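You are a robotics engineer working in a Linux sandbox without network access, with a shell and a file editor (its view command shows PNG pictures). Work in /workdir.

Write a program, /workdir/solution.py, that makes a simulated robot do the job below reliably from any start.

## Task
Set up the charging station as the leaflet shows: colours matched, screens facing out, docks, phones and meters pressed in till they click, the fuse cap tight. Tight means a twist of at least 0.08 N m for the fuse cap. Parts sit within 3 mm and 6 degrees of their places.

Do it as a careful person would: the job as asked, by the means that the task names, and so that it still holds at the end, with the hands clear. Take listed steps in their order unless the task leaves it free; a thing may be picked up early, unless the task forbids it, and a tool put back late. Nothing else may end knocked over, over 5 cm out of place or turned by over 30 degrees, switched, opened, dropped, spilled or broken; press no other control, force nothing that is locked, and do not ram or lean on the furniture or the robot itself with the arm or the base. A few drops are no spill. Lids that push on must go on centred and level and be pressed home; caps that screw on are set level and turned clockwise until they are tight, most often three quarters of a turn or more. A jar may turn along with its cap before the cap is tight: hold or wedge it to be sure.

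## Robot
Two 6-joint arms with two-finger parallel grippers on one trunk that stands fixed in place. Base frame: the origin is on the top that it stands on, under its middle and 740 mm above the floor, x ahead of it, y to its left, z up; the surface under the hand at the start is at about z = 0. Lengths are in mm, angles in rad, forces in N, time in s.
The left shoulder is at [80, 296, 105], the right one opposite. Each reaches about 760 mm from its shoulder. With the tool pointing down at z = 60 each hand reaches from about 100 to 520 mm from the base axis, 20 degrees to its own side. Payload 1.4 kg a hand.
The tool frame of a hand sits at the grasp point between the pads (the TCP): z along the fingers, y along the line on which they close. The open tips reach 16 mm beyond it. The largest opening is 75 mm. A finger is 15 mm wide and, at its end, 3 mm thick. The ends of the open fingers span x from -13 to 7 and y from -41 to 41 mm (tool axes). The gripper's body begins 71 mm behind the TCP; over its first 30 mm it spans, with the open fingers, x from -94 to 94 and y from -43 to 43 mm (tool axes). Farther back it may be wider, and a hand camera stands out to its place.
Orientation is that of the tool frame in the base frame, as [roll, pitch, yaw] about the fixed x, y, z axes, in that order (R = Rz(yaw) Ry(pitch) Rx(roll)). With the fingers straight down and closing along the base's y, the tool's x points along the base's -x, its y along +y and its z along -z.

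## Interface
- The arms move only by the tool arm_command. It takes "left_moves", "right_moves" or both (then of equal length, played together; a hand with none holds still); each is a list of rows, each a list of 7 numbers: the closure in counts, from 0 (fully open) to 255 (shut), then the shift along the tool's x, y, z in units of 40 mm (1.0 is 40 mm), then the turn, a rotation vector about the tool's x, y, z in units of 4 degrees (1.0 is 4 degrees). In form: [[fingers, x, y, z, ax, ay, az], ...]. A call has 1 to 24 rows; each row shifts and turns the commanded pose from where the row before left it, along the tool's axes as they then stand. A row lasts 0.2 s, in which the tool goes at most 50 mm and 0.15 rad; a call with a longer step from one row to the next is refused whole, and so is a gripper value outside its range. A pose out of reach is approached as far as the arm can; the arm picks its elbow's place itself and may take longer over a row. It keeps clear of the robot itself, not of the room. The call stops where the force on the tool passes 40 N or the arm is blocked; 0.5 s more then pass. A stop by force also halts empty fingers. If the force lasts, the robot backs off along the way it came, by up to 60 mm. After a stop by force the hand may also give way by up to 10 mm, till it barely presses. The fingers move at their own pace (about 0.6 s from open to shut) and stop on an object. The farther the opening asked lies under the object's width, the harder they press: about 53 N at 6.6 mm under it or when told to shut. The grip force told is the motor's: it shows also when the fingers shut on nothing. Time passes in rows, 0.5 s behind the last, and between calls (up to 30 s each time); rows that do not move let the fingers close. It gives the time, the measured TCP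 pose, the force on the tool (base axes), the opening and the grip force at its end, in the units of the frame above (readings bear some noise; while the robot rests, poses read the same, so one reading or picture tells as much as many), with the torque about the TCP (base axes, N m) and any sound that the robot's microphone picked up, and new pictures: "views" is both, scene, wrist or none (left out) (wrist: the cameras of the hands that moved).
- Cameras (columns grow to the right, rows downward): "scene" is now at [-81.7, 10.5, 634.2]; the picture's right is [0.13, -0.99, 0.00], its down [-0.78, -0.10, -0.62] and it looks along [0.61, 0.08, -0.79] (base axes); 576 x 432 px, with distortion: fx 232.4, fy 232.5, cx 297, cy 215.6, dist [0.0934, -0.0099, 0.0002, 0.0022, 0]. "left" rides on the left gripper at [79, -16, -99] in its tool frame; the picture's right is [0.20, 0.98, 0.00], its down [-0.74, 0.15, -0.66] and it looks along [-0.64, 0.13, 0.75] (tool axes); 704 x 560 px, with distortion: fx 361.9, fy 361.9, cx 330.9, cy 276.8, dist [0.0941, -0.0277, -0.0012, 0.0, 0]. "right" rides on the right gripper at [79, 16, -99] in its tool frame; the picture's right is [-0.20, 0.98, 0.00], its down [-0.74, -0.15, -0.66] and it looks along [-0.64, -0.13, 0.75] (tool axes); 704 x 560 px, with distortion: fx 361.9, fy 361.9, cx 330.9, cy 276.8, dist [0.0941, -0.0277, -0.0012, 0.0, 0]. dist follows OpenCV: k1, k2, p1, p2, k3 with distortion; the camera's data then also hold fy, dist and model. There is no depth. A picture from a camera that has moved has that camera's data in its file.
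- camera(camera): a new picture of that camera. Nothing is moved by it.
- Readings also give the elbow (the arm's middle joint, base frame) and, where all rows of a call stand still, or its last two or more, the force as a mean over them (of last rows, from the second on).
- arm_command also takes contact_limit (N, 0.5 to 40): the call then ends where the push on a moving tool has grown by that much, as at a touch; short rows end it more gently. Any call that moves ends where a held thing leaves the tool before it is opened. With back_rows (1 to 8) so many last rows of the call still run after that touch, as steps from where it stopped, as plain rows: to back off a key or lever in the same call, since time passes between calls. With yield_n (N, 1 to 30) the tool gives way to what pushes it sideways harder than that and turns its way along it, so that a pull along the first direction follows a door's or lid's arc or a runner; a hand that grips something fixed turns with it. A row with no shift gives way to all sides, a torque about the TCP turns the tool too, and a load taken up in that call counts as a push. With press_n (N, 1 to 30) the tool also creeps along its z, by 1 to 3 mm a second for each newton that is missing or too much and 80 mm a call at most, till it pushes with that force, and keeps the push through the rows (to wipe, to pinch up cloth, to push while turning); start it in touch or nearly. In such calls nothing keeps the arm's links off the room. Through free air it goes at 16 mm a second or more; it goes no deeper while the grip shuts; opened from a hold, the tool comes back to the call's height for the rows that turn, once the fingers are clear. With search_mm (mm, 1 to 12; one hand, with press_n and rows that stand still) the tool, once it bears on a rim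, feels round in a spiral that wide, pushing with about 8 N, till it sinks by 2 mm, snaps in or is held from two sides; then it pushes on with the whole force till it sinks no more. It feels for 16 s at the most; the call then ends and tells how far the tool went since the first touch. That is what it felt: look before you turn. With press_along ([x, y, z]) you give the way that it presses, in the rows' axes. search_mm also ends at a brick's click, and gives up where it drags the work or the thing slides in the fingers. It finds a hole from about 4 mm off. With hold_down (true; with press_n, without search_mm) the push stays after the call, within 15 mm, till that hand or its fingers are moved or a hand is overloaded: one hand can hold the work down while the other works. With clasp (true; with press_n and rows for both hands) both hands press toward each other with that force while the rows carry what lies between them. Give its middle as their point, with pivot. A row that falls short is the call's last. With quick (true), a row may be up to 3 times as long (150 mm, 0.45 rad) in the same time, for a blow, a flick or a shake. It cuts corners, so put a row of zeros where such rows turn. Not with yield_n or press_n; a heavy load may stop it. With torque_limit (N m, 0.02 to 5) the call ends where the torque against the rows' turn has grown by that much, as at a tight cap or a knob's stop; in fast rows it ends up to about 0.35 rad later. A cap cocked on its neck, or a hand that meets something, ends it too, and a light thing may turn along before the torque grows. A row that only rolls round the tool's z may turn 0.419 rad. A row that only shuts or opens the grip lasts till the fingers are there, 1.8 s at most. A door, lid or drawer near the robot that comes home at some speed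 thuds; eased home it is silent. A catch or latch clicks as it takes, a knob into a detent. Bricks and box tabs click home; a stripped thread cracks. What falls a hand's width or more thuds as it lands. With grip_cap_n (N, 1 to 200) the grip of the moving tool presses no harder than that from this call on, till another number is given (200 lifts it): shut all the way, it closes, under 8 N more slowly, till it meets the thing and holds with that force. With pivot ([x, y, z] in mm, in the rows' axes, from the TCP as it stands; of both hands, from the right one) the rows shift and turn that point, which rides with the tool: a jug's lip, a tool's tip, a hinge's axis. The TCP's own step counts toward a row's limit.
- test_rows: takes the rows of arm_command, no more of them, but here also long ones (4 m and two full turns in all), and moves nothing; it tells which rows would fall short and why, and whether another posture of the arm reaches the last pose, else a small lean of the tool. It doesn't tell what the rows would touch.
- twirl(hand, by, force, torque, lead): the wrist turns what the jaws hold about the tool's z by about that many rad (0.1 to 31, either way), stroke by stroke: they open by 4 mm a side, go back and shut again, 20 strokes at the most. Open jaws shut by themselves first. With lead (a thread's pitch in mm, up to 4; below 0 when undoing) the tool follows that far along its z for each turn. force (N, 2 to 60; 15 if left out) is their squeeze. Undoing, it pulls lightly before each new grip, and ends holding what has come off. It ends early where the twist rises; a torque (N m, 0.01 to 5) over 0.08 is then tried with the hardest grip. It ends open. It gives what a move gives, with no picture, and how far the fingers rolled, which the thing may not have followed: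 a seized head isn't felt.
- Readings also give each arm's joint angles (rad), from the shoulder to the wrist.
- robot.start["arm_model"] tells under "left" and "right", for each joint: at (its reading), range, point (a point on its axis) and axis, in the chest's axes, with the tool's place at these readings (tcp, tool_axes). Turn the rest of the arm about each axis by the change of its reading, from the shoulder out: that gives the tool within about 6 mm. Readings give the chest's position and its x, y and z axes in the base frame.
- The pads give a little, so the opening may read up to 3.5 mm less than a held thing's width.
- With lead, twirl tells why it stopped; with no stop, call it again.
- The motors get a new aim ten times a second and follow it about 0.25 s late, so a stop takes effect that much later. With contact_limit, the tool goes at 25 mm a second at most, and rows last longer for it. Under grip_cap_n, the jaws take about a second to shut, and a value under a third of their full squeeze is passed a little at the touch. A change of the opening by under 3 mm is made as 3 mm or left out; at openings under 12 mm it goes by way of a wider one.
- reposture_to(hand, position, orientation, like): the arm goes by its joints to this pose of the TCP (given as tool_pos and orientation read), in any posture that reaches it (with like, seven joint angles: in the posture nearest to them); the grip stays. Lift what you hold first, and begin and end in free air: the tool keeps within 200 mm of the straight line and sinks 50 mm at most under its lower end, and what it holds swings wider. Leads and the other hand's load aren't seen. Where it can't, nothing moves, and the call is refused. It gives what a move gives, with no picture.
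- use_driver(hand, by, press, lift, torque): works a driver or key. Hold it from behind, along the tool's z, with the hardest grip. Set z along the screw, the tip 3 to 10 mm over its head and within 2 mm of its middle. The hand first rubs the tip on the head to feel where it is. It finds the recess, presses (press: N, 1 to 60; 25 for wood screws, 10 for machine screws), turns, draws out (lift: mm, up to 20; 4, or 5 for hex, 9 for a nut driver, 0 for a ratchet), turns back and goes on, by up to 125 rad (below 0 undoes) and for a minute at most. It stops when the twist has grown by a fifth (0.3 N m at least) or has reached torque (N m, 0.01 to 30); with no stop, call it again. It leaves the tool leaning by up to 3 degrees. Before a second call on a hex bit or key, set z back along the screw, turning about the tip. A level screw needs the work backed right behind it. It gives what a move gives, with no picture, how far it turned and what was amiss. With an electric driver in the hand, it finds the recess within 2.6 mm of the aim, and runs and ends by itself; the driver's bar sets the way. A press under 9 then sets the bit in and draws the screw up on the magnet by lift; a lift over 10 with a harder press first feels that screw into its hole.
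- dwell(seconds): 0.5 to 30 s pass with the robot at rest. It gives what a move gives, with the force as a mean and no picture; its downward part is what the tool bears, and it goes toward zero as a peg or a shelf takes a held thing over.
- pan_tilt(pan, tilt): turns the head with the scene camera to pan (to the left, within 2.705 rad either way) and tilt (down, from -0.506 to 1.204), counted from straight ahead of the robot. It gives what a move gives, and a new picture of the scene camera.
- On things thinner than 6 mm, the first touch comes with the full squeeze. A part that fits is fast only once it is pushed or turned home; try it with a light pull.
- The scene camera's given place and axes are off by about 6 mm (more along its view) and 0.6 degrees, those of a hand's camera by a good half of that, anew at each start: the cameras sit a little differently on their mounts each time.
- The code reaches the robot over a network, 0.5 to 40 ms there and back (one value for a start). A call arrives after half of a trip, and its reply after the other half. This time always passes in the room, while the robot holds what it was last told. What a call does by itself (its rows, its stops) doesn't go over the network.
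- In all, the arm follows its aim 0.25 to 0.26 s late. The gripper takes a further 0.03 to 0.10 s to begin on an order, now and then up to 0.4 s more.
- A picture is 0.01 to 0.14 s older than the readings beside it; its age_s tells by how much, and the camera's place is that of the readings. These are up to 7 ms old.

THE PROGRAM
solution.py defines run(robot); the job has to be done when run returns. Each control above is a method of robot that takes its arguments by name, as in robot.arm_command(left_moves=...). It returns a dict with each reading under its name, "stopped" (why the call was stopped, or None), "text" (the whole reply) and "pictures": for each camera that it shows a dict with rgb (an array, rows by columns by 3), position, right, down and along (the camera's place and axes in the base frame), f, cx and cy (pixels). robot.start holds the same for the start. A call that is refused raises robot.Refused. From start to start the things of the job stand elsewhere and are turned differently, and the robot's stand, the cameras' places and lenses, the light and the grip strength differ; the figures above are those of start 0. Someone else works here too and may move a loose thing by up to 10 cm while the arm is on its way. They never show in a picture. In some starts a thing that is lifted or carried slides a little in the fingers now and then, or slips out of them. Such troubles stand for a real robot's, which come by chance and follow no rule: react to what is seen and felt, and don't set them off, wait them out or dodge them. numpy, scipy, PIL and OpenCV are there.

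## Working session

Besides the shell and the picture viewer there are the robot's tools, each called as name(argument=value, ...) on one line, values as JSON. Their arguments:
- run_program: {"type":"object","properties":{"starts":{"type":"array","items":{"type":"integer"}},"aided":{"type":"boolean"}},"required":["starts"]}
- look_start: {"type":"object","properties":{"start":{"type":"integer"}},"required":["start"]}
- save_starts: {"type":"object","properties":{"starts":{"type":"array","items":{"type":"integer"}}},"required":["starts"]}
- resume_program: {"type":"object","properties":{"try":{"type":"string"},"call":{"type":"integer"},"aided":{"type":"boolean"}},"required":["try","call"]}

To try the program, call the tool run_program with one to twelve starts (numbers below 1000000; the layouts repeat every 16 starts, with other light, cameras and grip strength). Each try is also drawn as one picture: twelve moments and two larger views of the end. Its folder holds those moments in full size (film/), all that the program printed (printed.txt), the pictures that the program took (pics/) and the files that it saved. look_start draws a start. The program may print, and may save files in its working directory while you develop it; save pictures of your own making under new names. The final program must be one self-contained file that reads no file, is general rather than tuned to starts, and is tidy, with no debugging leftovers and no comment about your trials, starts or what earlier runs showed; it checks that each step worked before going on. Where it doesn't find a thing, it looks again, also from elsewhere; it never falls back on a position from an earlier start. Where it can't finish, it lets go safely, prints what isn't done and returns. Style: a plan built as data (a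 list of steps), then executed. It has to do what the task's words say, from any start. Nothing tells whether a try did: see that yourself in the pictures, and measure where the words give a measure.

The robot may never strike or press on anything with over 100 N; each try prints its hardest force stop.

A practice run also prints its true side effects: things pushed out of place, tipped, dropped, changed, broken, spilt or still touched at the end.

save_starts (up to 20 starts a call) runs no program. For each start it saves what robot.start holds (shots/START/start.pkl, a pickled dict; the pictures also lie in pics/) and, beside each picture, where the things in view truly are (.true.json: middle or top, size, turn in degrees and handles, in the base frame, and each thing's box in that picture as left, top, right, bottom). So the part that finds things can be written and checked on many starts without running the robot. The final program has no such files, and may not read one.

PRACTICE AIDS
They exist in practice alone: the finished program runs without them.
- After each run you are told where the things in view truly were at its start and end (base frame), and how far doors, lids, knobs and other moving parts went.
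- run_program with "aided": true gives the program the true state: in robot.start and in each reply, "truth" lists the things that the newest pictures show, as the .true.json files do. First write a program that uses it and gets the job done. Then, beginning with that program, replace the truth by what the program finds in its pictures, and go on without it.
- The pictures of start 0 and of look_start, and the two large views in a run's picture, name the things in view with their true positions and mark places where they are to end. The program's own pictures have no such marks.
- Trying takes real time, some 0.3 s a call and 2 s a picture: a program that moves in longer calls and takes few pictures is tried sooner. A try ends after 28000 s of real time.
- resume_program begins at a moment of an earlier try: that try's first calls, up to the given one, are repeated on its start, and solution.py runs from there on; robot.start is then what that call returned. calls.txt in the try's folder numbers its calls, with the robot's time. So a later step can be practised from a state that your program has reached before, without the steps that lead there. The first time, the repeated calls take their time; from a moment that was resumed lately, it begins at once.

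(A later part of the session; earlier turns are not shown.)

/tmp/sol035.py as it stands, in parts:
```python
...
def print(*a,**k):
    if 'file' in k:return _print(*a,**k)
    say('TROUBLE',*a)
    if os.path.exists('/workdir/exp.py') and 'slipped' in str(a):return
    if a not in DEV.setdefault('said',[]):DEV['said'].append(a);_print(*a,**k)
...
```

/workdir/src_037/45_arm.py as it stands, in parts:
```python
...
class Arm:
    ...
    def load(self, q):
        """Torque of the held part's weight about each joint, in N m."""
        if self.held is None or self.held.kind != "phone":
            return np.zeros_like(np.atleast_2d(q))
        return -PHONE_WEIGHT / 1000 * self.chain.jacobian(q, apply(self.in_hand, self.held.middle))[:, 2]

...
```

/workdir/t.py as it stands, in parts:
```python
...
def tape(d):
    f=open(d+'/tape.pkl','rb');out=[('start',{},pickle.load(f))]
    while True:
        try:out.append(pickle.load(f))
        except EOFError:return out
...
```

```bash
cd /workdir && cat exp_drop.py && cat src/35_spot.py && sed -n 200,260p src/55_room.py && python -c "import cv2;print(cv2.__version__,hasattr(cv2,'createLineSegmentDetector'),hasattr(cv2,'MSER_create'))"
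```

```text
class Dropper:
    def __init__(s,r,n): s.r=r;s.start=r.start;s.Refused=r.Refused;s.count=None;s.rng=np.random.default_rng(n);s.done=set();s.job=None;s.D={}
    def __getattr__(s,name): return getattr(s.r,name)
    def arm_command(s,**k):
        side='left' if 'left_moves' in k else 'right';rows=k[side+'_moves']
        arm=s.job and s.job.arms[side=='right']
        if not(arm and arm.held and arm.held.kind=='dock' and arm.held.name not in s.done):return s.r.arm_command(**k)
        D=s.D.setdefault(arm.held.name,s.rng.choice([6,12,20,35,60,90]));home=s.job.seats['dock',arm.held.name.split()[0]].T[:3,3]
        T=arm.tool;count=None
        for i,r in enumerate(rows):
            T=T@step(np.array(r[1:])*np.repeat([40,np.radians(4)],3));p=apply(T,arm.foot)
            if norm((p-home)[:2])<D and p[2]>home[2]+10:count=i;break
        if count is None:return s.r.arm_command(**k)
        cut=[list(r) for r in rows[:count+2]]
        for r in cut[count:]:r[0]=255*(1-(arm.width+7)/75)
        s.done.add(arm.held.name)
        s.r.arm_command(**{side+'_moves':cut[:24],'views':'none'})
        rep=s.r.arm_command(**{side+'_moves':[[255,0,0,0,0,0,0]],'views':'none'})
        return {**rep,'stopped':'left'}
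def experiment(robot,n):
    robot=Dropper(robot,n)
    job=Job(robot);robot.job=job
    job.attempt(Step("surveying the bench", job.survey_bench, ()))
    P=job.plan()
    undone=[st.what for stage in (P[0],P[4],P[5],P[6],P[9]) for st in job.work_through(stage)]
    _print('drops',len(robot.done),'undone',undone)


# ---------------------------------------------------------------- spotting things in a wide view

BENCH = np.array([[40, -520], [680, 720]])


def colour_maps(view):
    """For each kind of surface, how much each pixel looks like it."""
    if not hasattr(view, "maps"):
        r, g, b = np.log(view.image + 0.03).transpose(2, 0, 1)
        u, v, bright = r - g, b - g, view.image.max(2)
        ramp = lambda x, low, high: np.clip((x - low) / (high - low), 0, 1).astype(np.float32)
        maps = {"red": ramp(u - 0.7 * abs(v), 0.15, 0.45), "yellow": ramp(-v - 2.5 * abs(u - 0.17), 0.15, 0.5),
                "green": ramp(np.minimum(-0.62 * u, -v), 0.07, 0.22), "blue": ramp(np.minimum(v, 0.25 - u), 0.21, 0.38)}
        maps["colour"] = np.max(list(maps.values()), 0)
        maps["dark"] = ramp(-bright, -0.48, -0.3) * (1 - maps["colour"])
        maps["white"] = ramp(bright, 0.4, 0.62) * ramp(-np.hypot(u, v), -0.25, -0.12)
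        maps["ground"] = (1 - maps["dark"]) * (1 - maps["colour"])
        view.maps = maps
    return view.maps


def station_sketch():
    patches = [(HOUSING.solids[0].points, "white"), (box((-43.2, -43), (-183, 147), (-28, -7)).points, "dark")]
    for bay, y in BAYS.items():
        patches += [(box((17, 45), (y - 20, y + 20), 0.1).points, "dark"), (label(bay).points, bay)]
    return patches


def rack_sketch(kind, feet):
    """Coloured patches, the farthest first, that look like a rack with things at these feet from the robot's side."""
    a, b, h = RACKS[kind][0]
    contents = {"phone": [(box(5, 29, (24, 124)), "colour"), (box((-5.2, -5), 24, (24, 117)), None)],
                "rest": [(box(2, 25, (20, 85)), "white")],
                "meter": [(box(6, 12, (12, 62)), "white"), (box((-6.2, -6), 9, (18, 55)), None)]}[kind]
    patches = [(box(a + 14, b + 14, (0, h)).points, "ground"), (box(a + 4, b + 4, (0, h + 3)).points, None),
               (box(a, b, (0, h)).points, "dark")]
    return patches + [(solid.points + foot, look) for foot in sorted(feet, key=lambda p: -p[0])
                      for solid, look in contents]


def match_sketch(view, patches, T, reach):
    """Slides a sketch drawn at T over the picture. Gives the best score and the pose that goes with it."""
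    outlines = [view.project(apply(T, points)) for points, _ in patches]
    low = np.floor(np.concatenate(outlines).min(0)).astype(int)
    size = np.ceil(np.concatenate(outlines).max(0)).astype(int) - low + 1
    if size.max() > 1.2 * view.size.max():
        return 0.0, T
    looks = sorted({look for _, look in patches if look})
    canvas = np.zeros(size[::-1], np.uint8)
    for outline, (_, look) in zip(outlines, patches):
        hull = cv2.convexHull(np.rint((outline - low) * 8).astype(np.int32))
        cv2.fillConvexPoly(canvas, hull, looks.index(look) + 1 if look else 0, shift=3)
    window = np.float32([[1, 0, reach - low[0]], [0, 1, reach - low[1]]])
    score = np.zeros((2 * reach + 1, 2 * reach + 1))
    for k, look in enumerate(looks):
        mask = (canvas == k + 1).astype(np.float32)
        area = cv2.warpAffine(colour_maps(view)[look], window, tuple(size + 2 * reach), flags=cv2.INTER_NEAREST)
        score += np.log(0.05 + cv2.matchTemplate(area, mask, cv2.TM_CCORR).clip(0) / max(mask.sum(), 1)) / len(looks)
    _, best, _, at = cv2.minMaxLoc(score)
    return np.exp(best), pose(view.on_level(view.project(T[:3, 3]) + at - reach, T[2, 3])[0], T[:3, :3])


def spot_sketch(view, patches, level, yaws, around=None):
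    """The best few poses of a sketch anywhere on the bench, or near a point, the best first."""
    cell = int(view.focus[0] / 6)
    uv = np.mgrid[cell // 2:view.size[0]:cell, cell // 2:view.size[1]:cell].reshape(2, -1).T
    spots = view.on_level(uv, level)
    spots = spots[((spots[:, :2] > BENCH[0] + (60, 0)) & (spots[:, :2] < BENCH[1] - (90, 0))).all(1)]
    if around is not None:
        spots = spots[norm(spots[:, :2] - around[:2]) < 220]
    tries, found = [match_sketch(view, patches, flat_pose(*spot, yaw), cell // 2 + 3)
                    for spot in spots for yaw in np.radians(yaws)], []
    while tries and len(found) < 4:
        best = max(tries, key=lambda t: t[0])
        tries = [t for t in tries if norm(t[1][:3, 3] - best[1][:3, 3]) > 30]
        for turn in (0.16, 0.08, 0.04):
            best = max((match_sketch(view, patches, best[1] @ pose(R=rot(Z, k * turn)), 5) for k in (-1, 0, 1)),
                       key=lambda t: t[0])
        found.append(best)
    return [T for score, T in sorted(found, key=lambda t: -t[0]) if score > 0.3 and T[0, 3] > BENCH[0, 0] + 90]


def shake_sketch(view, patches, T, cov):
    """The best few poses of a sketch that is believed to be at T, give or take cov."""
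    chance, found = np.random.default_rng(0), [(0.0, T)]
    for share, count, reach in ((1.2, 60, 45), (0.4, 40, 14), (0.15, 24, 6)):
        shakes = chance.multivariate_normal(np.zeros(6), cov, count) * share
        found += [match_sketch(view, patches, best @ step(d), reach)
                  for d, (_, best) in zip(shakes, itertools.cycle(found))]
        found = sorted(found, key=lambda f: -f[0])[:4]
    return [T for score, T in found if score > 0.2]


class Patch:
    """The pixels of a view round a spot on the ground, to judge poses of a thing of one colour by.

    Left out are those where other things stand in front, and those where things of the same colour lie behind.
    """

    def __init__(self, view, spot, radius, colour, others, alike):
        self.eye, point = view.T[:3, 3], spot + 13 * Z
        reach = radius * view.focus[0] / apply(inv(view.T), point)[2]
        grid = np.mgrid[-1:1:90j, -1:1:90j].reshape(2, -1).T
        uv = view.project(point) + 1.2 * reach * grid[norm(grid) < 1]
        ends = view.on_level(uv, spot[2] - 2)
        free = view.holds(uv) & ~view.hidden(view.on_level(uv, point[2] + 8), others) & ~view.hidden(ends, alike)
        self.ends = ends[free]
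        self.colour = view.sample(uv[None], colour_maps(view)[colour])[0, free]
        self.light = np.log(view.sample(uv[None])[0, free].max(1) + 0.03)

    def misfit(self, shape, T):
        """The share of the thing's area that a pose leaves unexplained: by colour, and by even light on each face."""
        eye, ends = apply(inv(T), self.eye), apply(inv(T), self.ends)
        nearest, side, filled = np.ones(len(ends)), np.zeros(len(ends), int), np.zeros(len(ends))
        for solid in shape.solids:
            share, face = solid.entry(eye, ends)
            front = share < nearest
            sides = (np.c_[solid.planes[:, :3], -solid.planes[:, :3]]).argmax(1)
            nearest[front], side[front], filled[front] = share[front], sides[face[front]], solid.tone in COLOURS
        weight = filled * self.colour
        even = np.bincount(side, weight * self.light, 6) / (np.bincount(side, weight, 6) + 1e-6)
        uneven = weight * np.minimum((self.light - even[side]) ** 2 / 0.3 ** 2, 1)
        return ((filled - self.colour) ** 2 + 0.3 * uneven).sum() / (self.colour.sum() + 1)


def spot_blobs(view, look, size, level, known):
    """Places of patches of one look and about this size, the best first. known: (points, margin) to leave out."""
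    mask = (colour_maps(view)[look] > 0.5).astype(np.uint8)
    for points, margin in known:
        inside = apply(inv(view.T), points)[:, 2] > 10
        if inside.sum() > 2:
            hull = cv2.convexHull(np.rint(view.project(points[inside])).astype(np.int32))
            cv2.fillConvexPoly(mask, hull, 0)
            width = int(2 * margin * view.focus[0] / norm(points.mean(0) - view.T[:3, 3]))
            cv2.polylines(mask, [hull], True, 0, max(1, width))
    _, _, stats, middles = cv2.connectedComponentsWithStats(cv2.morphologyEx(mask, cv2.MORPH_OPEN, np.ones((2, 2))))
    found = []
    for (_, _, wide, high, area), uv in zip(stats[1:], middles[1:]):
        spot = view.on_level(uv, level)[0]
        depth = apply(inv(view.T), spot)[2]
        share = area * (depth / view.focus[0] / size) ** 2 * depth / norm(spot - view.T[:3, 3])
        if (spot[:2] > BENCH[0]).all() and (spot[:2] < BENCH[1]).all() and 0.04 < share < 2.5:
            found.append((np.exp(-abs(np.log(share))) * min(1, area / max(wide, high) ** 2 / 0.5), spot))
    return [spot for _, spot in sorted(found, key=lambda f: -f[0])]
            if margin.min() < 0.01 or self.clearance(q, opening, without=load[:1] if load else ()).min() < least:
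                return None
        back = unit((T[:3, 0] - T[:3, 2]) * (1, 1, 0))
        ways = unit([Z, Z + 0.5 * back, -T[:3, 2], Z + 1.2 * back, 0.3 * Z + back])
        lengths = np.arange(0, 130, 6.0)
        q, margin = self.arm.solve([shifted(start, way * length) for way in ways for length in lengths])
        clear = np.where(margin > 0.01, self.clearance(q, opening, load), -9).reshape(len(ways), -1)
        fine = np.minimum.accumulate(clear, 1) >= np.minimum(least, clear[:, :1] - 0.3)
        cost = np.where(fine & (clear > FREE + 2), lengths + 8 * np.arange(len(ways))[:, None], np.inf)
        way, length = np.unravel_index(cost.argmin(), cost.shape)
        found = np.isfinite(cost.min()) and clear[0, 0] > least - 3
        return [start, shifted(start, ways[way] * lengths[length])] if found else None

    def passable(self, a, b, opening, load, least):
        count = int(travel(a, b) / 14) + 2
        return all(self.clearance(np.linspace(a, b, count)[part], opening, load).min() > least
                   for part in (slice(count // 2 % 6, None, 6), slice(None)))

    def path(self, a, b, opening, load=None):
        """Joint angles that lead from a to b through free air, by at most two corners; None where there are none."""
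        least = min(FREE, self.clearance([a, b], opening, load).min() - 2)
        if self.passable(a, b, opening, load, least):
            return [b]
        chance, count = np.random.default_rng(0), 260
        T = self.arm.chain.forward(a + (b - a) * chance.uniform(-0.2, 1.2, (count, 1)).clip(0, 1))[0]
        T[:, :3, 3] += chance.normal((-0.6, 0, 1), 0.9, (count, 3)) * chance.uniform(20, 110, (count, 1))
        q, margin = self.arm.solve(T)
        q = np.r_[q[margin > 0.03], self.arm.parked + chance.normal(0, 0.3, (30, 6))]
        q = q[(self.clearance(q, opening, load) > FREE + 8) & (self.arm.chain.margin(q) > 0.03)]
        q = q[np.argsort(travel(a, q) + travel(q, b))]
        first, last = [], []
        for corner in q[:90]:
            ends = [self.passable(corner, end, opening, load, least) for end in (a, b)]
            if all(ends):
                return [corner, b]
            pairs = [(corner, other) for other in last if ends[0]] + [(other, corner) for other in first if ends[1]]
            for one, two in sorted(pairs, key=lambda pair: travel(*pair))[:3]:
                if self.passable(one, two, opening, load, least):
                    return [one, two, b]
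            first, last = first + [corner] * ends[0], last + [corner] * ends[1]
        return None


def travel(a, b):
    """Roughly how far the hand goes between two sets of joint angles, in mm."""
    return norm((b - a) * (450, 420, 380, 260, 200, 130))
4.12.0 True True
```

```bash
cd /workdir && cat src/00_head.py src/10_geometry.py | cut -c1-140; python - <<'E'
import pickle
f=open('runs/037_start157/tape.pkl','rb');st=pickle.load(f)
for t in st['truth'][:8]:print(t)
E
grep -n "side effects" -r runs/034_start135/*.txt | head -3 | cut -c1-300
```

```text
"""Sets up the charging station: the fuse and its cap, then the back rests, docks, phones and meters.

Things are found by fitting the edges of their shapes to the cameras' pictures. A Kalman filter over these fits keeps
the poses of all things and the errors of both arms. Each part is carried by the grips that a router picks for it, by
way of other places if need be, and is felt into its seat and pressed home. Job.plan lists the steps; run takes them.
Lengths are in mm, poses are 4 x 4 matrices in the robot's base frame.
"""
import collections
import copy
import functools
import itertools
import re

import cv2
import numpy as np
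from scipy.linalg import block_diag
from scipy.spatial import ConvexHull
from scipy.spatial.transform import Rotation

# ---------------------------------------------------------------- geometry

X, Y, Z = np.eye(3)
DOWN = np.diag([-1.0, 1.0, -1.0])


def rot(axis, angle):
    """Rotation matrix (or a stack of them) about a unit axis."""
    return Rotation.from_rotvec(np.multiply.outer(angle, np.asarray(axis, float))).as_matrix()


def pose(p=(0, 0, 0), R=None):
    T = np.eye(4)
    T[:3, 3] = p
    if R is not None:
        T[:3, :3] = R
    return T


def flat_pose(x, y, z, yaw=0.0):
    return pose((x, y, z), rot(Z, yaw))


def inv(T):
    return pose(-T[:3, :3].T @ T[:3, 3], T[:3, :3].T)


def apply(T, P):
    return np.asarray(P, float) @ T[:3, :3].T + T[:3, 3]


def shifted(T, by):
    return pose(T[:3, 3] + by, T[:3, :3])


def step(d):
    """The pose that a shift and a rotation vector make."""
    return pose(d[:3], Rotation.from_rotvec(d[3:]).as_matrix())


def gap(A, B):
    """Shift and rotation vector from pose A to pose B, in A's axes."""
    D = inv(A) @ B
    return np.r_[D[:3, 3], Rotation.from_matrix(D[:3, :3]).as_rotvec()]


def between(A, B, share):
    return A @ step(gap(A, B) * share)


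def yaw_of(T):
    return np.arctan2(T[1, 0], T[0, 0])


def lean_of(T):
    return np.arccos(np.clip(T[2, 2], -1, 1))


def wrap(a):
    return (a + np.pi) % (2 * np.pi) - np.pi


def norm(v):
    return np.linalg.norm(v, axis=-1)


def unit(v):
    v = np.asarray(v, float)
    return v / (norm(v)[..., None] + 1e-12)


def skew(v):
    return np.cross(np.eye(3), v)


def carry_over(T):
    """Turns a small motion of a frame into the motion of a pose T that rides on it."""
    R = T[:3, :3].T
    return np.block([[R, -R @ skew(T[:3, 3])], [np.zeros((3, 3)), R]])


def spread(mm, deg):
    """Covariance of a pose from its standard deviations along and about its axes."""
    return np.diag(np.r_[np.broadcast_to(mm, 3), np.radians(np.broadcast_to(deg, 3))] ** 2)


class Solid:
    """A convex body: the hull of some points. Its tone tells how its outline shows in a picture."""

    def __init__(self, points, tone=None):
        hull = ConvexHull(np.asarray(points, float))
        self.points, self.tone = hull.points[hull.vertices], tone
        _, first, face = np.unique(hull.equations.round(4) + 0.0, axis=0, return_index=True, return_inverse=True)
        self.planes, face = hull.equations[first], face.ravel()
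        ends, sides = [], []
        for i, (corners, others) in enumerate(zip(hull.simplices, hull.neighbors)):
            for k, j in enumerate(others):
                if j > i and face[i] != face[j]:
                    ends.append(hull.points[np.delete(corners, k)])
                    sides.append((face[i], face[j]))
        self.ends, self.sides = np.array(ends), np.array(sides)
        self.middle = (self.points.min(0) + self.points.max(0)) / 2
        self.radius = norm(self.points - self.middle).max()

    def entry(self, eye, P, grow=0.0):
        """At which share of the way from eye to each point P this body begins (1: nowhere), and by which face."""
        n, d = self.planes[:, :3], self.planes[:, 3] - grow
        start, rate = n @ eye + d, (P - eye) @ n.T
        t = -start / np.where(abs(rate) < 1e-9, 1e-9, rate)
        enter, leave = np.where(rate < -1e-9, t, 0), np.where(rate >= -1e-9, t, 1).min(1)
        return np.where(enter.max(1) < np.minimum(leave, 1), enter.max(1), 1), enter.argmax(1)

    def hides(self, eye, P, grow=0.0):
        """Which of the points P lie behind or in this body, seen from eye."""
        return self.entry(eye, P, grow)[0] < 1


def box(x, y, z, tone=None, bevel=0.0):
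    """A block between the given bounds; a number stands for plus and minus that much."""
    bounds = [(-b, b) if np.isscalar(b) else b for b in (x, y, z)]
    corners = np.array(list(itertools.product(*bounds)), float)
    if bevel:
        inward = np.sign(corners.mean(0) - corners) * bevel
        corners = np.concatenate([corners + inward * (1 - axis) for axis in np.eye(3)])
    return Solid(corners, tone)


def rounded(a, b, r, n=3):
    """Outline of a rectangle with half sides a and b and round corners."""
    turns = [(k + i / n) * np.pi / 2 for k in range(4) for i in range(n + 1)]
    signs = np.repeat([(1, 1), (-1, 1), (-1, -1), (1, -1)], n + 1, axis=0)
    return signs * (a - r, b - r) + r * np.c_[np.cos(turns), np.sin(turns)]


def slab(axis, middle, a, b, half, r, bevel=0.0, tone=None):
    """A plate across the given axis, with round corners and bevelled rims."""
    layers = [(bevel, half), (0, half - bevel)]
    P = [np.insert(rounded(a - cut, b - cut, r - cut), axis, sign * h, axis=1)
         for cut, h in layers for sign in (-1, 1)]
    return Solid(np.concatenate(P) + middle, tone)


def drum(radius, z, tone=None, at=(0, 0), sides=20):
    a = np.arange(sides) * 2 * np.pi / sides
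    ring = at + radius * 1.005 * np.c_[np.cos(a), np.sin(a)]
    return Solid([(x, y, h) for x, y in ring for h in z], tone)
{'name': 'back rest', 'centre': [364.0, -305.0, 51.0], 'size': [50.0, 4.0, 85.0], 'yaw': -127.0, 'tilt': 0, 'foot_top_z': [8.0, 93.0]}
{'name': 'back rest', 'centre': [399.0, -331.0, 51.0], 'size': [50.0, 4.0, 85.0], 'yaw': -127.0, 'tilt': 0, 'foot_top_z': [8.0, 93.0]}
{'name': 'back rest', 'centre': [434.0, -358.0, 51.0], 'size': [50.0, 4.0, 85.0], 'yaw': -127.0, 'tilt': 0, 'foot_top_z': [8.0, 93.0]}
{'name': 'back rest', 'centre': [469.0, -384.0, 51.0], 'size': [50.0, 4.0, 85.0], 'yaw': -127.0, 'tilt': 0, 'foot_top_z': [8.0, 93.0]}
{'name': 'red dock', 'centre': [299.0, 123.0, 15.0], 'size': [40.0, 28.0, 26.0], 'yaw': 163.0, 'tilt': 0, 'foot_top_z': [2.0, 29.0]}
{'name': 'red phone', 'centre': [464.0, 253.0, 70.0], 'size': [58.0, 10.0, 124.0], 'yaw': -84.0, 'tilt': 0, 'foot_top_z': [8.0, 132.0]}
{'name': 'plug-in meter', 'centre': [281.0, -100.0, 41.0], 'size': [24.0, 12.0, 62.0], 'yaw': -97.0, 'tilt': 0, 'foot_top_z': [10.0, 72.0]}
{'name': 'yellow dock', 'centre': [366.0, 370.0, 15.0], 'size': [40.0, 28.0, 26.0], 'yaw': 7.0, 'tilt': 6, 'foot_top_z': [0.0, 30.0]}
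```

```bash
cd /workdir && wc -l src/*.py solution.py && ls && sed -n 1,200p src/80_plan.py
```

```text
    18 src/00_head.py
   147 src/10_geometry.py
   266 src/20_fit.py
    75 src/30_models.py
   146 src/35_spot.py
    99 src/40_chain.py
   254 src/45_arm.py
   108 src/50_survey.py
   245 src/55_room.py
   164 src/60_route.py
   278 src/65_bench.py
   205 src/70_worker.py
   327 src/75_job.py
   147 src/80_plan.py
  2584 solution.py
  5063 total
__pycache__
an1.py
an2.py
an3.py
an4.py
an5.py
an6.py
ba0.pkl
ba0.py
ba1.pkl
ba1.py
ba2.pkl
ba2.py
big.py
bl.py
build.py
cal1.py
cal2.pkl
cal2.py
capcheck.py
coll.py
data.py
db1.py
dev.py
devtail.py
ed.py
exp_drop.py
final_v1.py
fing.py
g1.py
g2.py
id1.py
id2.py
kin.py
layouts.pkl
lg.sh
m1.pkl
m1.py
m2.py
mi.py
mi2.py
mksnap.py
mont.py
parts.py
pics
pk.py
plantest.py
plot.py
rp.py
rt1.py
rt2.py
rt3.py
runs
self2.pkl
selfc.py
selfc2.py
selfc3.py
shots
sl.py
slides.py
sm.py
snap.py
solution.py
src
src_019
src_020
src_025
src_027
src_031
src_034
src_037
st1.py
start0
t.pkl
t.py
t2.py
tb1.py
tb2.py
tb3.py
v
vis.py
xlib.py


# ---------------------------------------------------------------- the job

Step = collections.namedtuple("Step", "what action arguments needed", defaults=[True])


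class Job(Handler):
    """The steps of the job."""

    def around_cap(self, tilt, headings, sink=0.0):
        """Tool poses that pinch the cap on its neck."""
        centre = apply(self.seats["cap"].T, HANDLING["cap"][0][0]) - sink * Z
        return np.array([pose(centre, tool_axes(heading, tilt)) @ pose(-PINCH) for heading in headings])

    def sweep(self):
        """The arm, tilt and headings of the best clockwise stroke round the cap."""
        headings, strokes = np.arange(150, -151, -10), []
        for arm, tilt in itertools.product(self.arms, (8, 16, 24, 32)):
            q, margin = arm.solve(self.around_cap(tilt, headings))
            fine = (margin > 0.08) & (self.room(arm).clearance(q, CAP_OPENING, without=[self.cap, self.fuse]) > 1)
            for first, count in itertools.product(range(len(headings)), range(3, 16)):
                part = slice(first, first + count)
                if first + count <= len(headings) and fine[part].all() and abs(np.diff(q[part], axis=0)).max() < 0.45:
                    cost = tilt / 15 + abs(headings[part].mean()) / 40 + 3 * np.exp(-margin[part].min() / 0.12)
                    strokes.append((cost - 4 * np.log(count), arm, tilt, headings[part]))
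        if not strokes:
            raise Trouble("no hand can turn the cap")
        return min(strokes, key=lambda stroke: stroke[0])[1:]

    def stroke(self, arm, tilt, headings, pace):
        """Turns the cap through the headings. Gives how many degrees it went, and whether it then held."""
        arm.settle()
        arm.reach(self.around_cap(tilt, headings[:1])[0], 3)
        arm.set_fingers(0, grip_cap_n=CAP_SQUEEZE)
        start, gripped = arm.tool, abs(arm.opening + 1 - HANDLING["cap"][2]) < 3
        held = gripped and arm.follow(arm.solve(self.around_cap(tilt, headings, 3.5))[0], pace, torque_limit=CAP_TWIST)
        turned, twist = np.degrees(-yaw_of(arm.tool @ inv(start))), arm.reply[arm.side + "_moment"][2]
        arm.set_fingers(CAP_OPENING, grip_cap_n=200)
        if not gripped:
            raise Trouble("the fingers missed the fuse cap")
        back = [heading for heading in headings if heading > headings[0] - turned][::-1] or headings[:1]
        arm.follow(arm.solve(self.around_cap(tilt, back, -4))[0], look=True)
        self.hand_view(arm)
        return (0, True) if twist > CAP_GRIND else (turned, "torque" in (held or ""))

    def tighten(self):
        """Turns the cap clockwise, stroke by stroke, until it holds against two strokes running."""
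        if not at_home(self.cap):
            raise Trouble("the fuse cap is not on the holder")
        arm, tilt, headings = self.sweep()
        start = self.around_cap(tilt, headings[:1], -4)[0]
        way = self.room(arm).way_out(start, CAP_OPENING, least=-1) or [shifted(start, 40 * Z)]
        self.travel(arm, arm.solve(way[-1])[0][0], CAP_OPENING, look=True)
        self.hand_view(arm)
        arm.follow(arm.line(start), 0.3, look=True)
        self.hand_view(arm)
        total, held = 0.0, False
        while total < 6 * 360:
            before = held
            turned, held = self.stroke(arm, tilt, *((headings[:4], 0.25) if before else (headings, 0.8)))
            total += max(turned, 20)
            if before and held and turned < 20:
                return
        raise Trouble("the fuse cap did not get tight")

    def fetch(self, bay):
        """Brings a dock forward if it lies behind the station, where the back rests would bar the way to it."""
        dock = self.docks[bay]
        if dock.T is not None and dock not in self.missing:
            x, y, _ = apply(inv(self.station.T), dock.T[:3, 3])
            if x > 60 and -230 < y < 200:
                self.advance([dock], self.seats["dock", bay], fewest=2)

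    def recover(self):
        """Opens a hand that has lost its part. One that has no place for its part first lowers it till it touches."""
        for arm in self.arms:
            if arm.held:
                part, place, slipped, arm.held = arm.held, arm.tool @ arm.in_hand, arm.has_lost(), None
                if not slipped:
                    height = apply(place, part.corners)[:, 2].min()
                    arm.follow(arm.line(shifted(arm.tool, -height * Z)), 0.1, contact_limit=15)
                arm.set_fingers(min(arm.width + 12, WIDEST))
                self.lost(part, place)

    def lost(self, part, place):
        """Notes where a part that has left the hand is likely to be: in a seat right below, or else on the bench."""
        below = [seat for seat in self.free_seats(part) if norm((seat.T - place)[:2, 3]) < 30]
        if below:
            self.seat(part, min(self.turns(part, below[0]), key=lambda seat: norm(gap(seat.T, place)[3:])))
            self.unsure.add(part)
        elif part.kind in LOOSE:
            self.suspect(part, np.r_[place[:2, 3], BENCH_TOP])

    def plan(self):
        """The stages in the leaflet's order, each a list of steps that may be taken in any order."""
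        def far_first(kind):
            rack = self.racks[kind].T
            return sorted(BAYS, key=lambda bay: 0 if rack is None else -norm((self.seats[kind, bay].T - rack)[:3, 3]))

        def fill(what, parts, bay):
            return Step(what, self.install, (parts, self.seats[parts[0].kind, bay]))

        front_first = sorted(BAYS, key=lambda bay: self.phones[bay].seat.offset[0, 3])
        return [
            [Step(f"aiming the {arm.side} hand", self.calibrate, (arm,), needed=False) for arm in self.arms],
            [Step("the fuse", self.install, ([self.fuse], self.seats["fuse"]))],
            [Step("the fuse cap", self.install, ([self.cap], self.seats["cap"]))],
            [Step("tightening the fuse cap", self.tighten, ())],
            [Step(f"fetching the {bay} dock", self.fetch, (bay,), needed=False) for bay in BAYS],
            [fill(f"the {bay} bay's back rest", self.rests, bay) for bay in far_first("rest")],
            [fill(f"the {bay} dock", [self.docks[bay]], bay) for bay in BAYS],
            [fill(f"the {bay} phone", [self.phones[bay]], bay) for bay in front_first],
            [fill(f"the {bay} bay's meter", self.meters, bay) for bay in far_first("meter")],
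            [Step(f"clearing the {arm.side} hand", self.park, (arm,)) for arm in self.arms],
        ]

    def attempt(self, step):
        """Takes a step, and takes it again where something went wrong. Says whether it was done."""
        for _ in range(3):
            try:
                step.action(*step.arguments)
                return True
            except (Trouble, self.robot.Refused) as trouble:
                print(f"{step.what}: {trouble}")
                self.recover()
                if isinstance(trouble, Missing):
                    self.missing.add(trouble.part)
        return False

    def work_through(self, steps):
        """Takes the steps of a stage; those that fail get more turns after the others. Gives those that stay undone."""
        for turn in itertools.count():
            self.missing.clear()
            left = [step for step in steps if not self.attempt(step) and step.needed]
            if not left or turn and len(left) == len(steps):
                return left
            steps = left


def run(robot):
    job = Job(robot)
    if not job.attempt(Step("surveying the bench", job.survey_bench, ())):
        print("not done: everything")
        return
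    undone = [step.what for stage in job.plan() for step in job.work_through(stage)]
    print("not done: " + ", ".join(undone) if undone else "done")
```

```bash
cd /workdir && sed -n 1,330p src/75_job.py
```

```text
# ---------------------------------------------------------------- handling the parts

AIM = {"meter": -1.1, "rest": -0.4}  # where the foot slips in best, from the middle of the mouth
NUDGES = [(0, 0), (0, 0), (-1.5, 0), (1.5, 0), (0, 1.2), (0, -1.2), (-3, 0), (3, 0)]
CAP_OPENING, CAP_SQUEEZE = 40, 30
CAP_TWIST, CAP_GRIND = 0.15, 0.21  # N m: the twist that ends a stroke, and that of fingers sliding round a tight cap


def pushes(down):
    return np.outer(down, (0, 0, -1, 0))


def wiggle(down, aside, twist):
    """Pushes that bear down while they circle sideways and twist to and fro."""
    a = np.arange(10) * np.pi / 4
    circle = np.c_[aside * np.cos(a), aside * np.sin(a), -down + 0 * a, twist * np.sin(1.5 * a)]
    return np.r_[pushes([down / 2, down]), circle, pushes([down / 2])]


class Handler(Worker):
    """Picks parts up and sets them into seats."""

    def turns(self, part, seat):
        """The seat in each of the ways that the part may be turned in it."""
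        turns = range(0, 360, 15) if part.kind in ROUND else (0, 180) if part.kind == "rest" else (0,)
        return [seat.turned(np.radians(turn)) for turn in turns]

    def on_bench(self, part, R, yaws):
        """Seats on the freest spots of the bench, for a part that is turned by R and then by each of the yaws."""
        grid = np.mgrid[-260:-50:25, -400:410:30, 0:1].reshape(3, -1).T + (*self.station.T[:2, 3], BENCH_TOP)
        grid = grid[(grid[:, 0] > 130) & (abs(grid[:, 1]) < 480)]
        T = np.array([pose(spot) for spot in grid])
        space = self.room(self.arms[0]).distance(T, np.array([[0, 0, 40, 0.0]]), [part], 200, floor=False)
        space -= 12 * (abs(grid[:, 0] - self.station.T[0, 3] - MAT_EDGE) < 22)
        for spot in part.trail + [part.T[:3, 3]] if part.T is not None else []:
            space -= 30 * (norm(grid - spot) < 20)
        spots = grid[space >= min(48, np.sort(space)[-16])]
        spots = spots[::len(spots) // 60 + 1]
        return [Seat(None, resting(part, R, spot, yaw)) for spot in spots for yaw in np.radians(yaws)]

    def free_seats(self, part):
        """The empty slots and holes that hold a part of this kind upright."""
        holes = [self.seats[part.kind, bay].loosely() for bay in BAYS if part.kind in ("rest", "meter")]
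        return [seat for seat in self.slots.get(part.kind, []) + holes if not self.occupant(seat)]

    def stages(self, part, hops):
        """Seats where a part can be set down for a change of grip."""
        if part.kind in self.slots:
            return [turned for seat in self.free_seats(part) for turned in self.turns(part, seat)]
        yaws = (-40, 0, 40, 90, -90, 135, -135, 180)
        return self.on_bench(part, face_of(part.T), yaws if hops > 2 or has_fallen(part) else yaws[:3])

    def refuges(self, arm, face):
        """Seats for the held part as it is held, those within easy reach first: holes, slots, the bare bench."""
        part = arm.held
        own = self.stages(part, 1) if part.kind in self.slots else []
        firm, light = ([seat for seat in own if seat.base.kind == kind] for kind in ("station", "rack"))
        for seats in (firm, light, self.on_bench(part, face, range(0, 360, 45))):
            margins = [arm.solve(self.holding(arm, seat, 0))[1][0] for seat in seats]
            yield from [seats[k] for k in np.argsort(margins)[::-1][:8] if margins[k] > 0.03]

    def tasks(self, part, seat):
        """Sets of grips, each with the seats that it is to bring the part into. A fallen part is first tipped up."""
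        if not has_fallen(part):
            return [([grip for arm in self.arms for grip in grips_for(part, arm)], self.turns(part, seat))]
        face = face_of(part.T)
        return [([grip for arm in self.arms for grip in tumbling_grips(part, arm, face[2], ahead)],
                 self.on_bench(part, face @ rot(np.cross(ahead, face[2]), np.radians(TUMBLE)), range(0, 360, 30)))
                for ahead in ((X, -X, Y, -Y) if face[2, 2] < -0.5 else (Z,))]

    def route(self, parts, seat, fewest=1):
        """Which of the parts is best brought into the seat, and by which legs (grip, seat)."""
        rooms, best = {arm: self.room(arm) for arm in self.arms}, (np.inf, [], None)
        routers = [Router(part, *task, rooms, self.setbacks) for part in parts for task in self.tasks(part, seat)]
        for hops in range(fewest, 4):
            for router in routers if best[0] > REGRIP * hops else []:
                stages = self.stages(router.part, hops) if hops > 1 else ()
                best = min(best, (*router.route(stages, hops), router.part), key=lambda way: way[0])
        for part in parts if not best[1] and parts[0].kind == "dock" else []:
            face = face_of(part.T)
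            grips = [grip for arm in self.arms for grip in narrow_grips(part, arm, face[2])]
            router = Router(part, grips, self.on_bench(part, face, range(0, 360, 60)), rooms, self.setbacks)
            best = (*router.route((), 1), part)
        if not best[1]:
            raise Trouble(f"no grip was found for the {parts[0].name}")
        return best[2], best[1]

    def way_to(self, part, grip):
        """The opening that keeps the fingers farthest from a part and its neighbours, and the shift that leads away."""
        room, T = self.room(grip.arm).with_thing(part, part.T), part.T @ grip.T

        def spare(opening):
            fingers = np.concatenate(hand_balls(grip.arm.side, round(opening))[:2])
            outside = room.distance(T[None], fingers, [part], floor=False)[0]
            return min(outside, (opening - grip.width) / 2) + opening / 20

        for opening in sorted({min(grip.opening + more, WIDEST) for more in (0, 3, 6, 9)}, key=spare, reverse=True):
            way = room.way_out(T, opening, least=-1)
            if way:
                return opening, (way[-1] - T)[:3, 3]
        raise Trouble(f"the way to the {part.name} is blocked")

    def hover(self, part, grip):
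        """Takes the open hand to just above a part, by way of a look at it. Gives the opening."""
        arm, planned, (opening, away) = grip.arm, part.T, self.way_to(part, grip)
        self.travel(arm, arm.solve(shifted(planned @ grip.T, away))[0][0], opening, look=True)
        view = self.hand_view(arm)
        if not self.recognise(view, part) and view.hidden(apply(part.T, part.corners), self.others(part)).mean() < 0.7:
            self.find(part)
            raise Trouble(f"the {part.name} was not where it had been")
        if norm(gap(planned, part.T) * np.repeat([1, 60], 3)) > 14:
            raise Trouble(f"the {part.name} has moved")
        T = part.T @ grip.T
        if arm.solve([T, shifted(T, (part.seat.depth + 10) * Z)])[1].min() < 0.02:
            raise Trouble(f"the {part.name} is out of reach with this grip")
        overlap = apply(part.T, part.corners)[:, 2].max() - apply(T, FINGERTIP)[2]
        arm.follow(arm.line(shifted(T, away * min((overlap + 4) / max(away[2], 1), 1))), 0.3)
        return opening

    def close_on(self, part, grip):
        """Lowers the open hand over a part and shuts it. A hand that is held up on the way goes no farther."""
        arm, opening = grip.arm, self.hover(part, grip)

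        def within(mm):
            return norm(apply(part.T @ grip.T, PINCH) - apply(arm.tool, PINCH)) < mm

        arm.follow(arm.line(shifted(part.T @ grip.T, 5 * Z)), 0.13, look=True)
        if within(14):
            self.see(self.hand_view(arm), part)
            arm.reach(part.T @ grip.T)
        there = within(5)
        arm.set_fingers(0) if there else arm.settle()
        if not there or abs(arm.opening + 1 - grip.width) > 3:
            arm.set_fingers(opening)
            self.unsure.add(part)
            raise Trouble(f"the fingers missed the {part.name}")

    def pick(self, part, grip):
        """Lifts a part out of its seat. One that slides in the fingers and is left behind is set down again."""
        arm, seat = grip.arm, part.seat
        self.close_on(part, grip)
        in_hand = inv(arm.tool) @ part.T
        part.trail.append(part.T[:3, 3])
        arm.held, arm.width, part.T, part.seat = part, arm.opening, None, None
        arm.in_hand = squared(in_hand, apply(grip.T, PINCH), part.kind in ROUND)
        arm.hold_doubt, arm.clicked = None, False
        rise = seat.depth + 10
        clear = part.trail[-1][2] + rise
        for _ in range(3):
            arm.follow(arm.line(shifted(arm.tool, rise * Z)), 0.15, look=True)
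            self.hand_view(arm)
            rise = clear - apply(arm.tool, arm.foot)[2]
            if rise < 6:
                break
            if rise > 10 and has_slid(grip):
                arm.follow(arm.line(self.holding(arm, seat, 0)), 0.1)
                self.release(arm, seat.loosely())
                raise Trouble(f"the {part.name} slid in the fingers")

    def holding(self, arm, seat, height):
        """The tool's pose that holds the part at a height above its place in a seat."""
        return shifted(seat.T, height * Z) @ inv(arm.in_hand)

    def look_at(self, arm, seat):
        """How the held part lies from its place in a seat. Once it is down there, it cannot sink in the fingers."""
        in_hand, doubt, view = arm.in_hand, arm.hold_doubt, self.hand_view(arm)
        if gap(seat.T, arm.tool @ in_hand)[2] < seat.mouth + 1 and gap(in_hand, arm.in_hand)[2] < -1.2:
            arm.in_hand, arm.hold_doubt = in_hand, doubt
        if seat.base and seat.base is not self.station:
            self.track(view, seat.base)
        return gap(seat.T, arm.tool @ arm.in_hand)

    def place(self, arm, seat):
        part, seated = arm.held, self.holding(arm, seat, 0)
        way = self.room(arm).way_out(seated, arm.opening, (part, arm.in_hand), seat.depth + 10, least=-1)
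        if way is None:
            raise Trouble(f"the way to the seat of the {part.name} is blocked")
        self.travel(arm, arm.solve(way[-1])[0][0], look=True)
        self.look_at(arm, seat)
        if seat.base:
            self.enter(arm, seat)
            if part is not self.cap:
                self.push_home(arm, seat)
        else:
            arm.reach(self.holding(arm, seat, 6))
            arm.lower(seat.T[:3, 3], 4)
        self.release(arm, seat.loosely() if seat.clicks and not arm.clicked else seat)

    def line_up(self, arm, seat):
        """Brings the held part to just above its seat."""
        arm.settle()
        arm.follow(arm.line(self.holding(arm, seat, seat.depth + 15)), 0.2)
        for _ in range(3):
            arm.follow(arm.line(self.holding(arm, seat, seat.depth + 7)), 0.1, look=True)
            miss = self.look_at(arm, seat)
            if arm.solve(self.holding(arm, seat, 0))[1][0] < 0:
                raise Trouble(f"the {arm.held.name} cannot reach its seat as it is held")
            if norm(miss[:2]) < 4 and norm(miss[3:]) < 0.03 and miss[2] > seat.depth + 2:
                return

    def enter(self, arm, seat):
        """Brings the part's foot into its seat. It is in once it is seen there, or holds against a light pull."""
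        for nudge in NUDGES:
            self.line_up(arm, seat)
            rim = apply(seat.T, (nudge[0] + AIM.get(arm.held.kind, 0), nudge[1], seat.mouth))
            arm.steer(rim)
            arm.lower(rim, 5, look=True)
            if arm.held is self.cap:
                self.start_thread(arm, seat)
            elif self.feel_in(arm, seat):
                return
            sunk = gap(seat.T, arm.tool @ arm.in_hand)[2] < seat.mouth + 2
            arm.settle()
            if not arm.comes_free(shifted(arm.tool, 12 * Z), 0.15, 6) and sunk:
                return
        raise Trouble(f"the {arm.held.name} did not go into its seat")

    def feel_in(self, arm, seat):
        """Wiggles a part on the rim of its seat and says whether it has gone in. A rack may be dragged along."""
        share = 0.45 if seat.base.kind == "rack" else 1
        for feel in (wiggle(4, 3 * share, 0.12 * share), wiggle(8, 2.5 * share, 0.3 * share), None):
            miss = self.look_at(arm, seat)
            if seat.base.kind == "rack" and 4.5 <= norm(miss[:2]) < 15 and -4 < miss[2] < seat.mouth - 8:
                self.put(seat.base, shifted(seat.base.T, seat.T[:3, :2] @ miss[:2]), level_doubt(3, 2))
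                return True
            if arm.clicked or norm(miss[:2]) < 4.5 and -4 < miss[2] < max(seat.mouth - 2.8, 1.8):
                return True
            if feel is None or norm(miss[:2]) > 3.5 or miss[2] > seat.mouth - 0.8 and feel[1, 2] < -4:
                return False
            arm.press(arm.angles, feel, look=True)

    def start_thread(self, arm, seat):
        """Wiggles the cap down on to its neck and gives it the first bit of a turn."""
        arm.press(arm.angles, wiggle(4, 3, 0.12))
        turn = seat.T @ pose(-3 * Z, rot(Z, np.radians(-15))) @ inv(seat.T)
        arm.follow(arm.line(turn @ arm.tool), 0.3)

    def push_home(self, arm, seat):
        """Pushes the part down as far as it goes: harder and harder until it clicks, if it is to click."""
        arm.follow(arm.line(self.holding(arm, seat, 0)), 0.1)
        home = arm.solve(self.holding(arm, seat, 0))[0][0]
        if seat.drop:
            return
        for force in range(6, 39, 4) if seat.clicks else (4, 8, 12) if seat.home else (3, 5):
            arm.press(home, pushes([force - 2, force]))
            miss = gap(seat.T, arm.tool @ arm.in_hand)
            astray = norm(miss[:2]) > 5 + force / 3 or miss[2] < -5 - force / 2
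            if arm.clicked or astray or not seat.clicks and miss[2] < 0.5:
                break
        arm.press(home, pushes(np.linspace(force, 2, 2 + force // 5)[1:]), look=True)
        if seat.clicks and not arm.clicked:
            arm.settle()
        miss = self.look_at(arm, seat)
        if not arm.clicked and (norm(miss[:2]) > 5 or abs(miss[2]) > max(seat.mouth, 6)):
            raise Trouble(f"the {arm.held.name} gave way beside its seat")

    def release(self, arm, seat):
        """Lets go of the part, draws the hand back and sees whether the part stands as it should."""
        arm.settle()
        part, arm.held = arm.held, None
        opening = min(arm.opening + 12, WIDEST)
        arm.set_fingers(opening)
        self.seat(part, seat)
        way = self.room(arm).way_out(arm.tool, opening, least=-30) or [shifted(arm.tool, 30 * Z)]
        arm.follow(arm.line(way[-1]), 0.17, look=True)
        if face_of(seat.T)[2] @ seat.T[2, :3] < 0.97:
            self.unsure.add(part)
            self.recognise(self.hand_view(arm), part)
        elif not self.see(self.hand_view(arm), part) and part.kind != "cap":
            any(self.recognise(view, part) for view in self.views_of(part, 95, 2))
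        if seat.home and not self.sits(part):
            part.seat = seat.loosely()

    def sits(self, part):
        """Whether a part lies well within what is allowed round its seat."""
        miss = gap(shifted(part.seat.T, -part.seat.drop * Z), part.T)
        return part.kind in ROUND or norm(miss[:3]) < 2.2 and norm(miss[3:]) < 0.08

    def set_down(self, arm, seats, face):
        """Sets the held part into the first of the seats that takes it, or else wherever there is room."""
        for seat in itertools.chain(seats, self.refuges(arm, face)):
            try:
                return self.place(arm, seat)
            except Trouble as trouble:
                if arm.held is None or arm.has_lost():
                    raise
                self.setbacks[arm].append(self.holding(arm, seat, 0))
                print(f"{trouble}; trying another way")
        raise Trouble(f"there is no place for the {arm.held.name}")

    def advance(self, parts, seat, fewest=1):
        """Carries one of the parts a leg of its way into a seat, and tells which. If it slides, it is put back."""
        self.make_sure(parts)
        part, legs = self.route(parts, seat, fewest)
        (grip, goal), origin = legs[0], part.seat
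        self.setbacks[grip.arm].append(part.T @ grip.T)
        self.pick(part, grip)
        self.setbacks[grip.arm].pop()
        self.set_down(grip.arm, (origin, goal) if has_slid(grip) else (goal, origin), face_of(origin.T))
        return part

    def install(self, parts, seat):
        """Brings one of the parts into its home, by way of other places if need be."""
        under = self.fuse if self.cap in parts else seat.base
        if under is not self.station and not at_home(under):
            raise Trouble(f"the {under.name} is not in its place")
        name, parts = parts[0].name, [part for part in parts if not at_home(part) and part not in self.missing]
        for _ in range(8 * bool(parts)):
            parts = [self.advance(parts, seat)]
            if at_home(parts[0]):
                return
        raise Trouble(f"no {name} got into its seat")


def has_slid(grip):
    """Whether the held part is pinched a long way from where the grip was to take it."""
    return norm(apply(inv(grip.arm.in_hand), PINCH) - apply(grip.T, PINCH)) > 12


def squared(in_hand, point, round_part):
    """A part's pose in the hand once the shut fingers have centred it and turned it flat against them."""
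    R = in_hand[:3, :3]
    across = unit(Y - R[:, 2] * R[1, 2]) if round_part else max([*R.T, *-R.T], key=lambda axis: axis[1])
    R = Rotation.from_rotvec(np.cross(across, Y)).as_matrix() @ R
    return pose(apply(in_hand, point) * (1, 0, 1) - R @ point, R)
```

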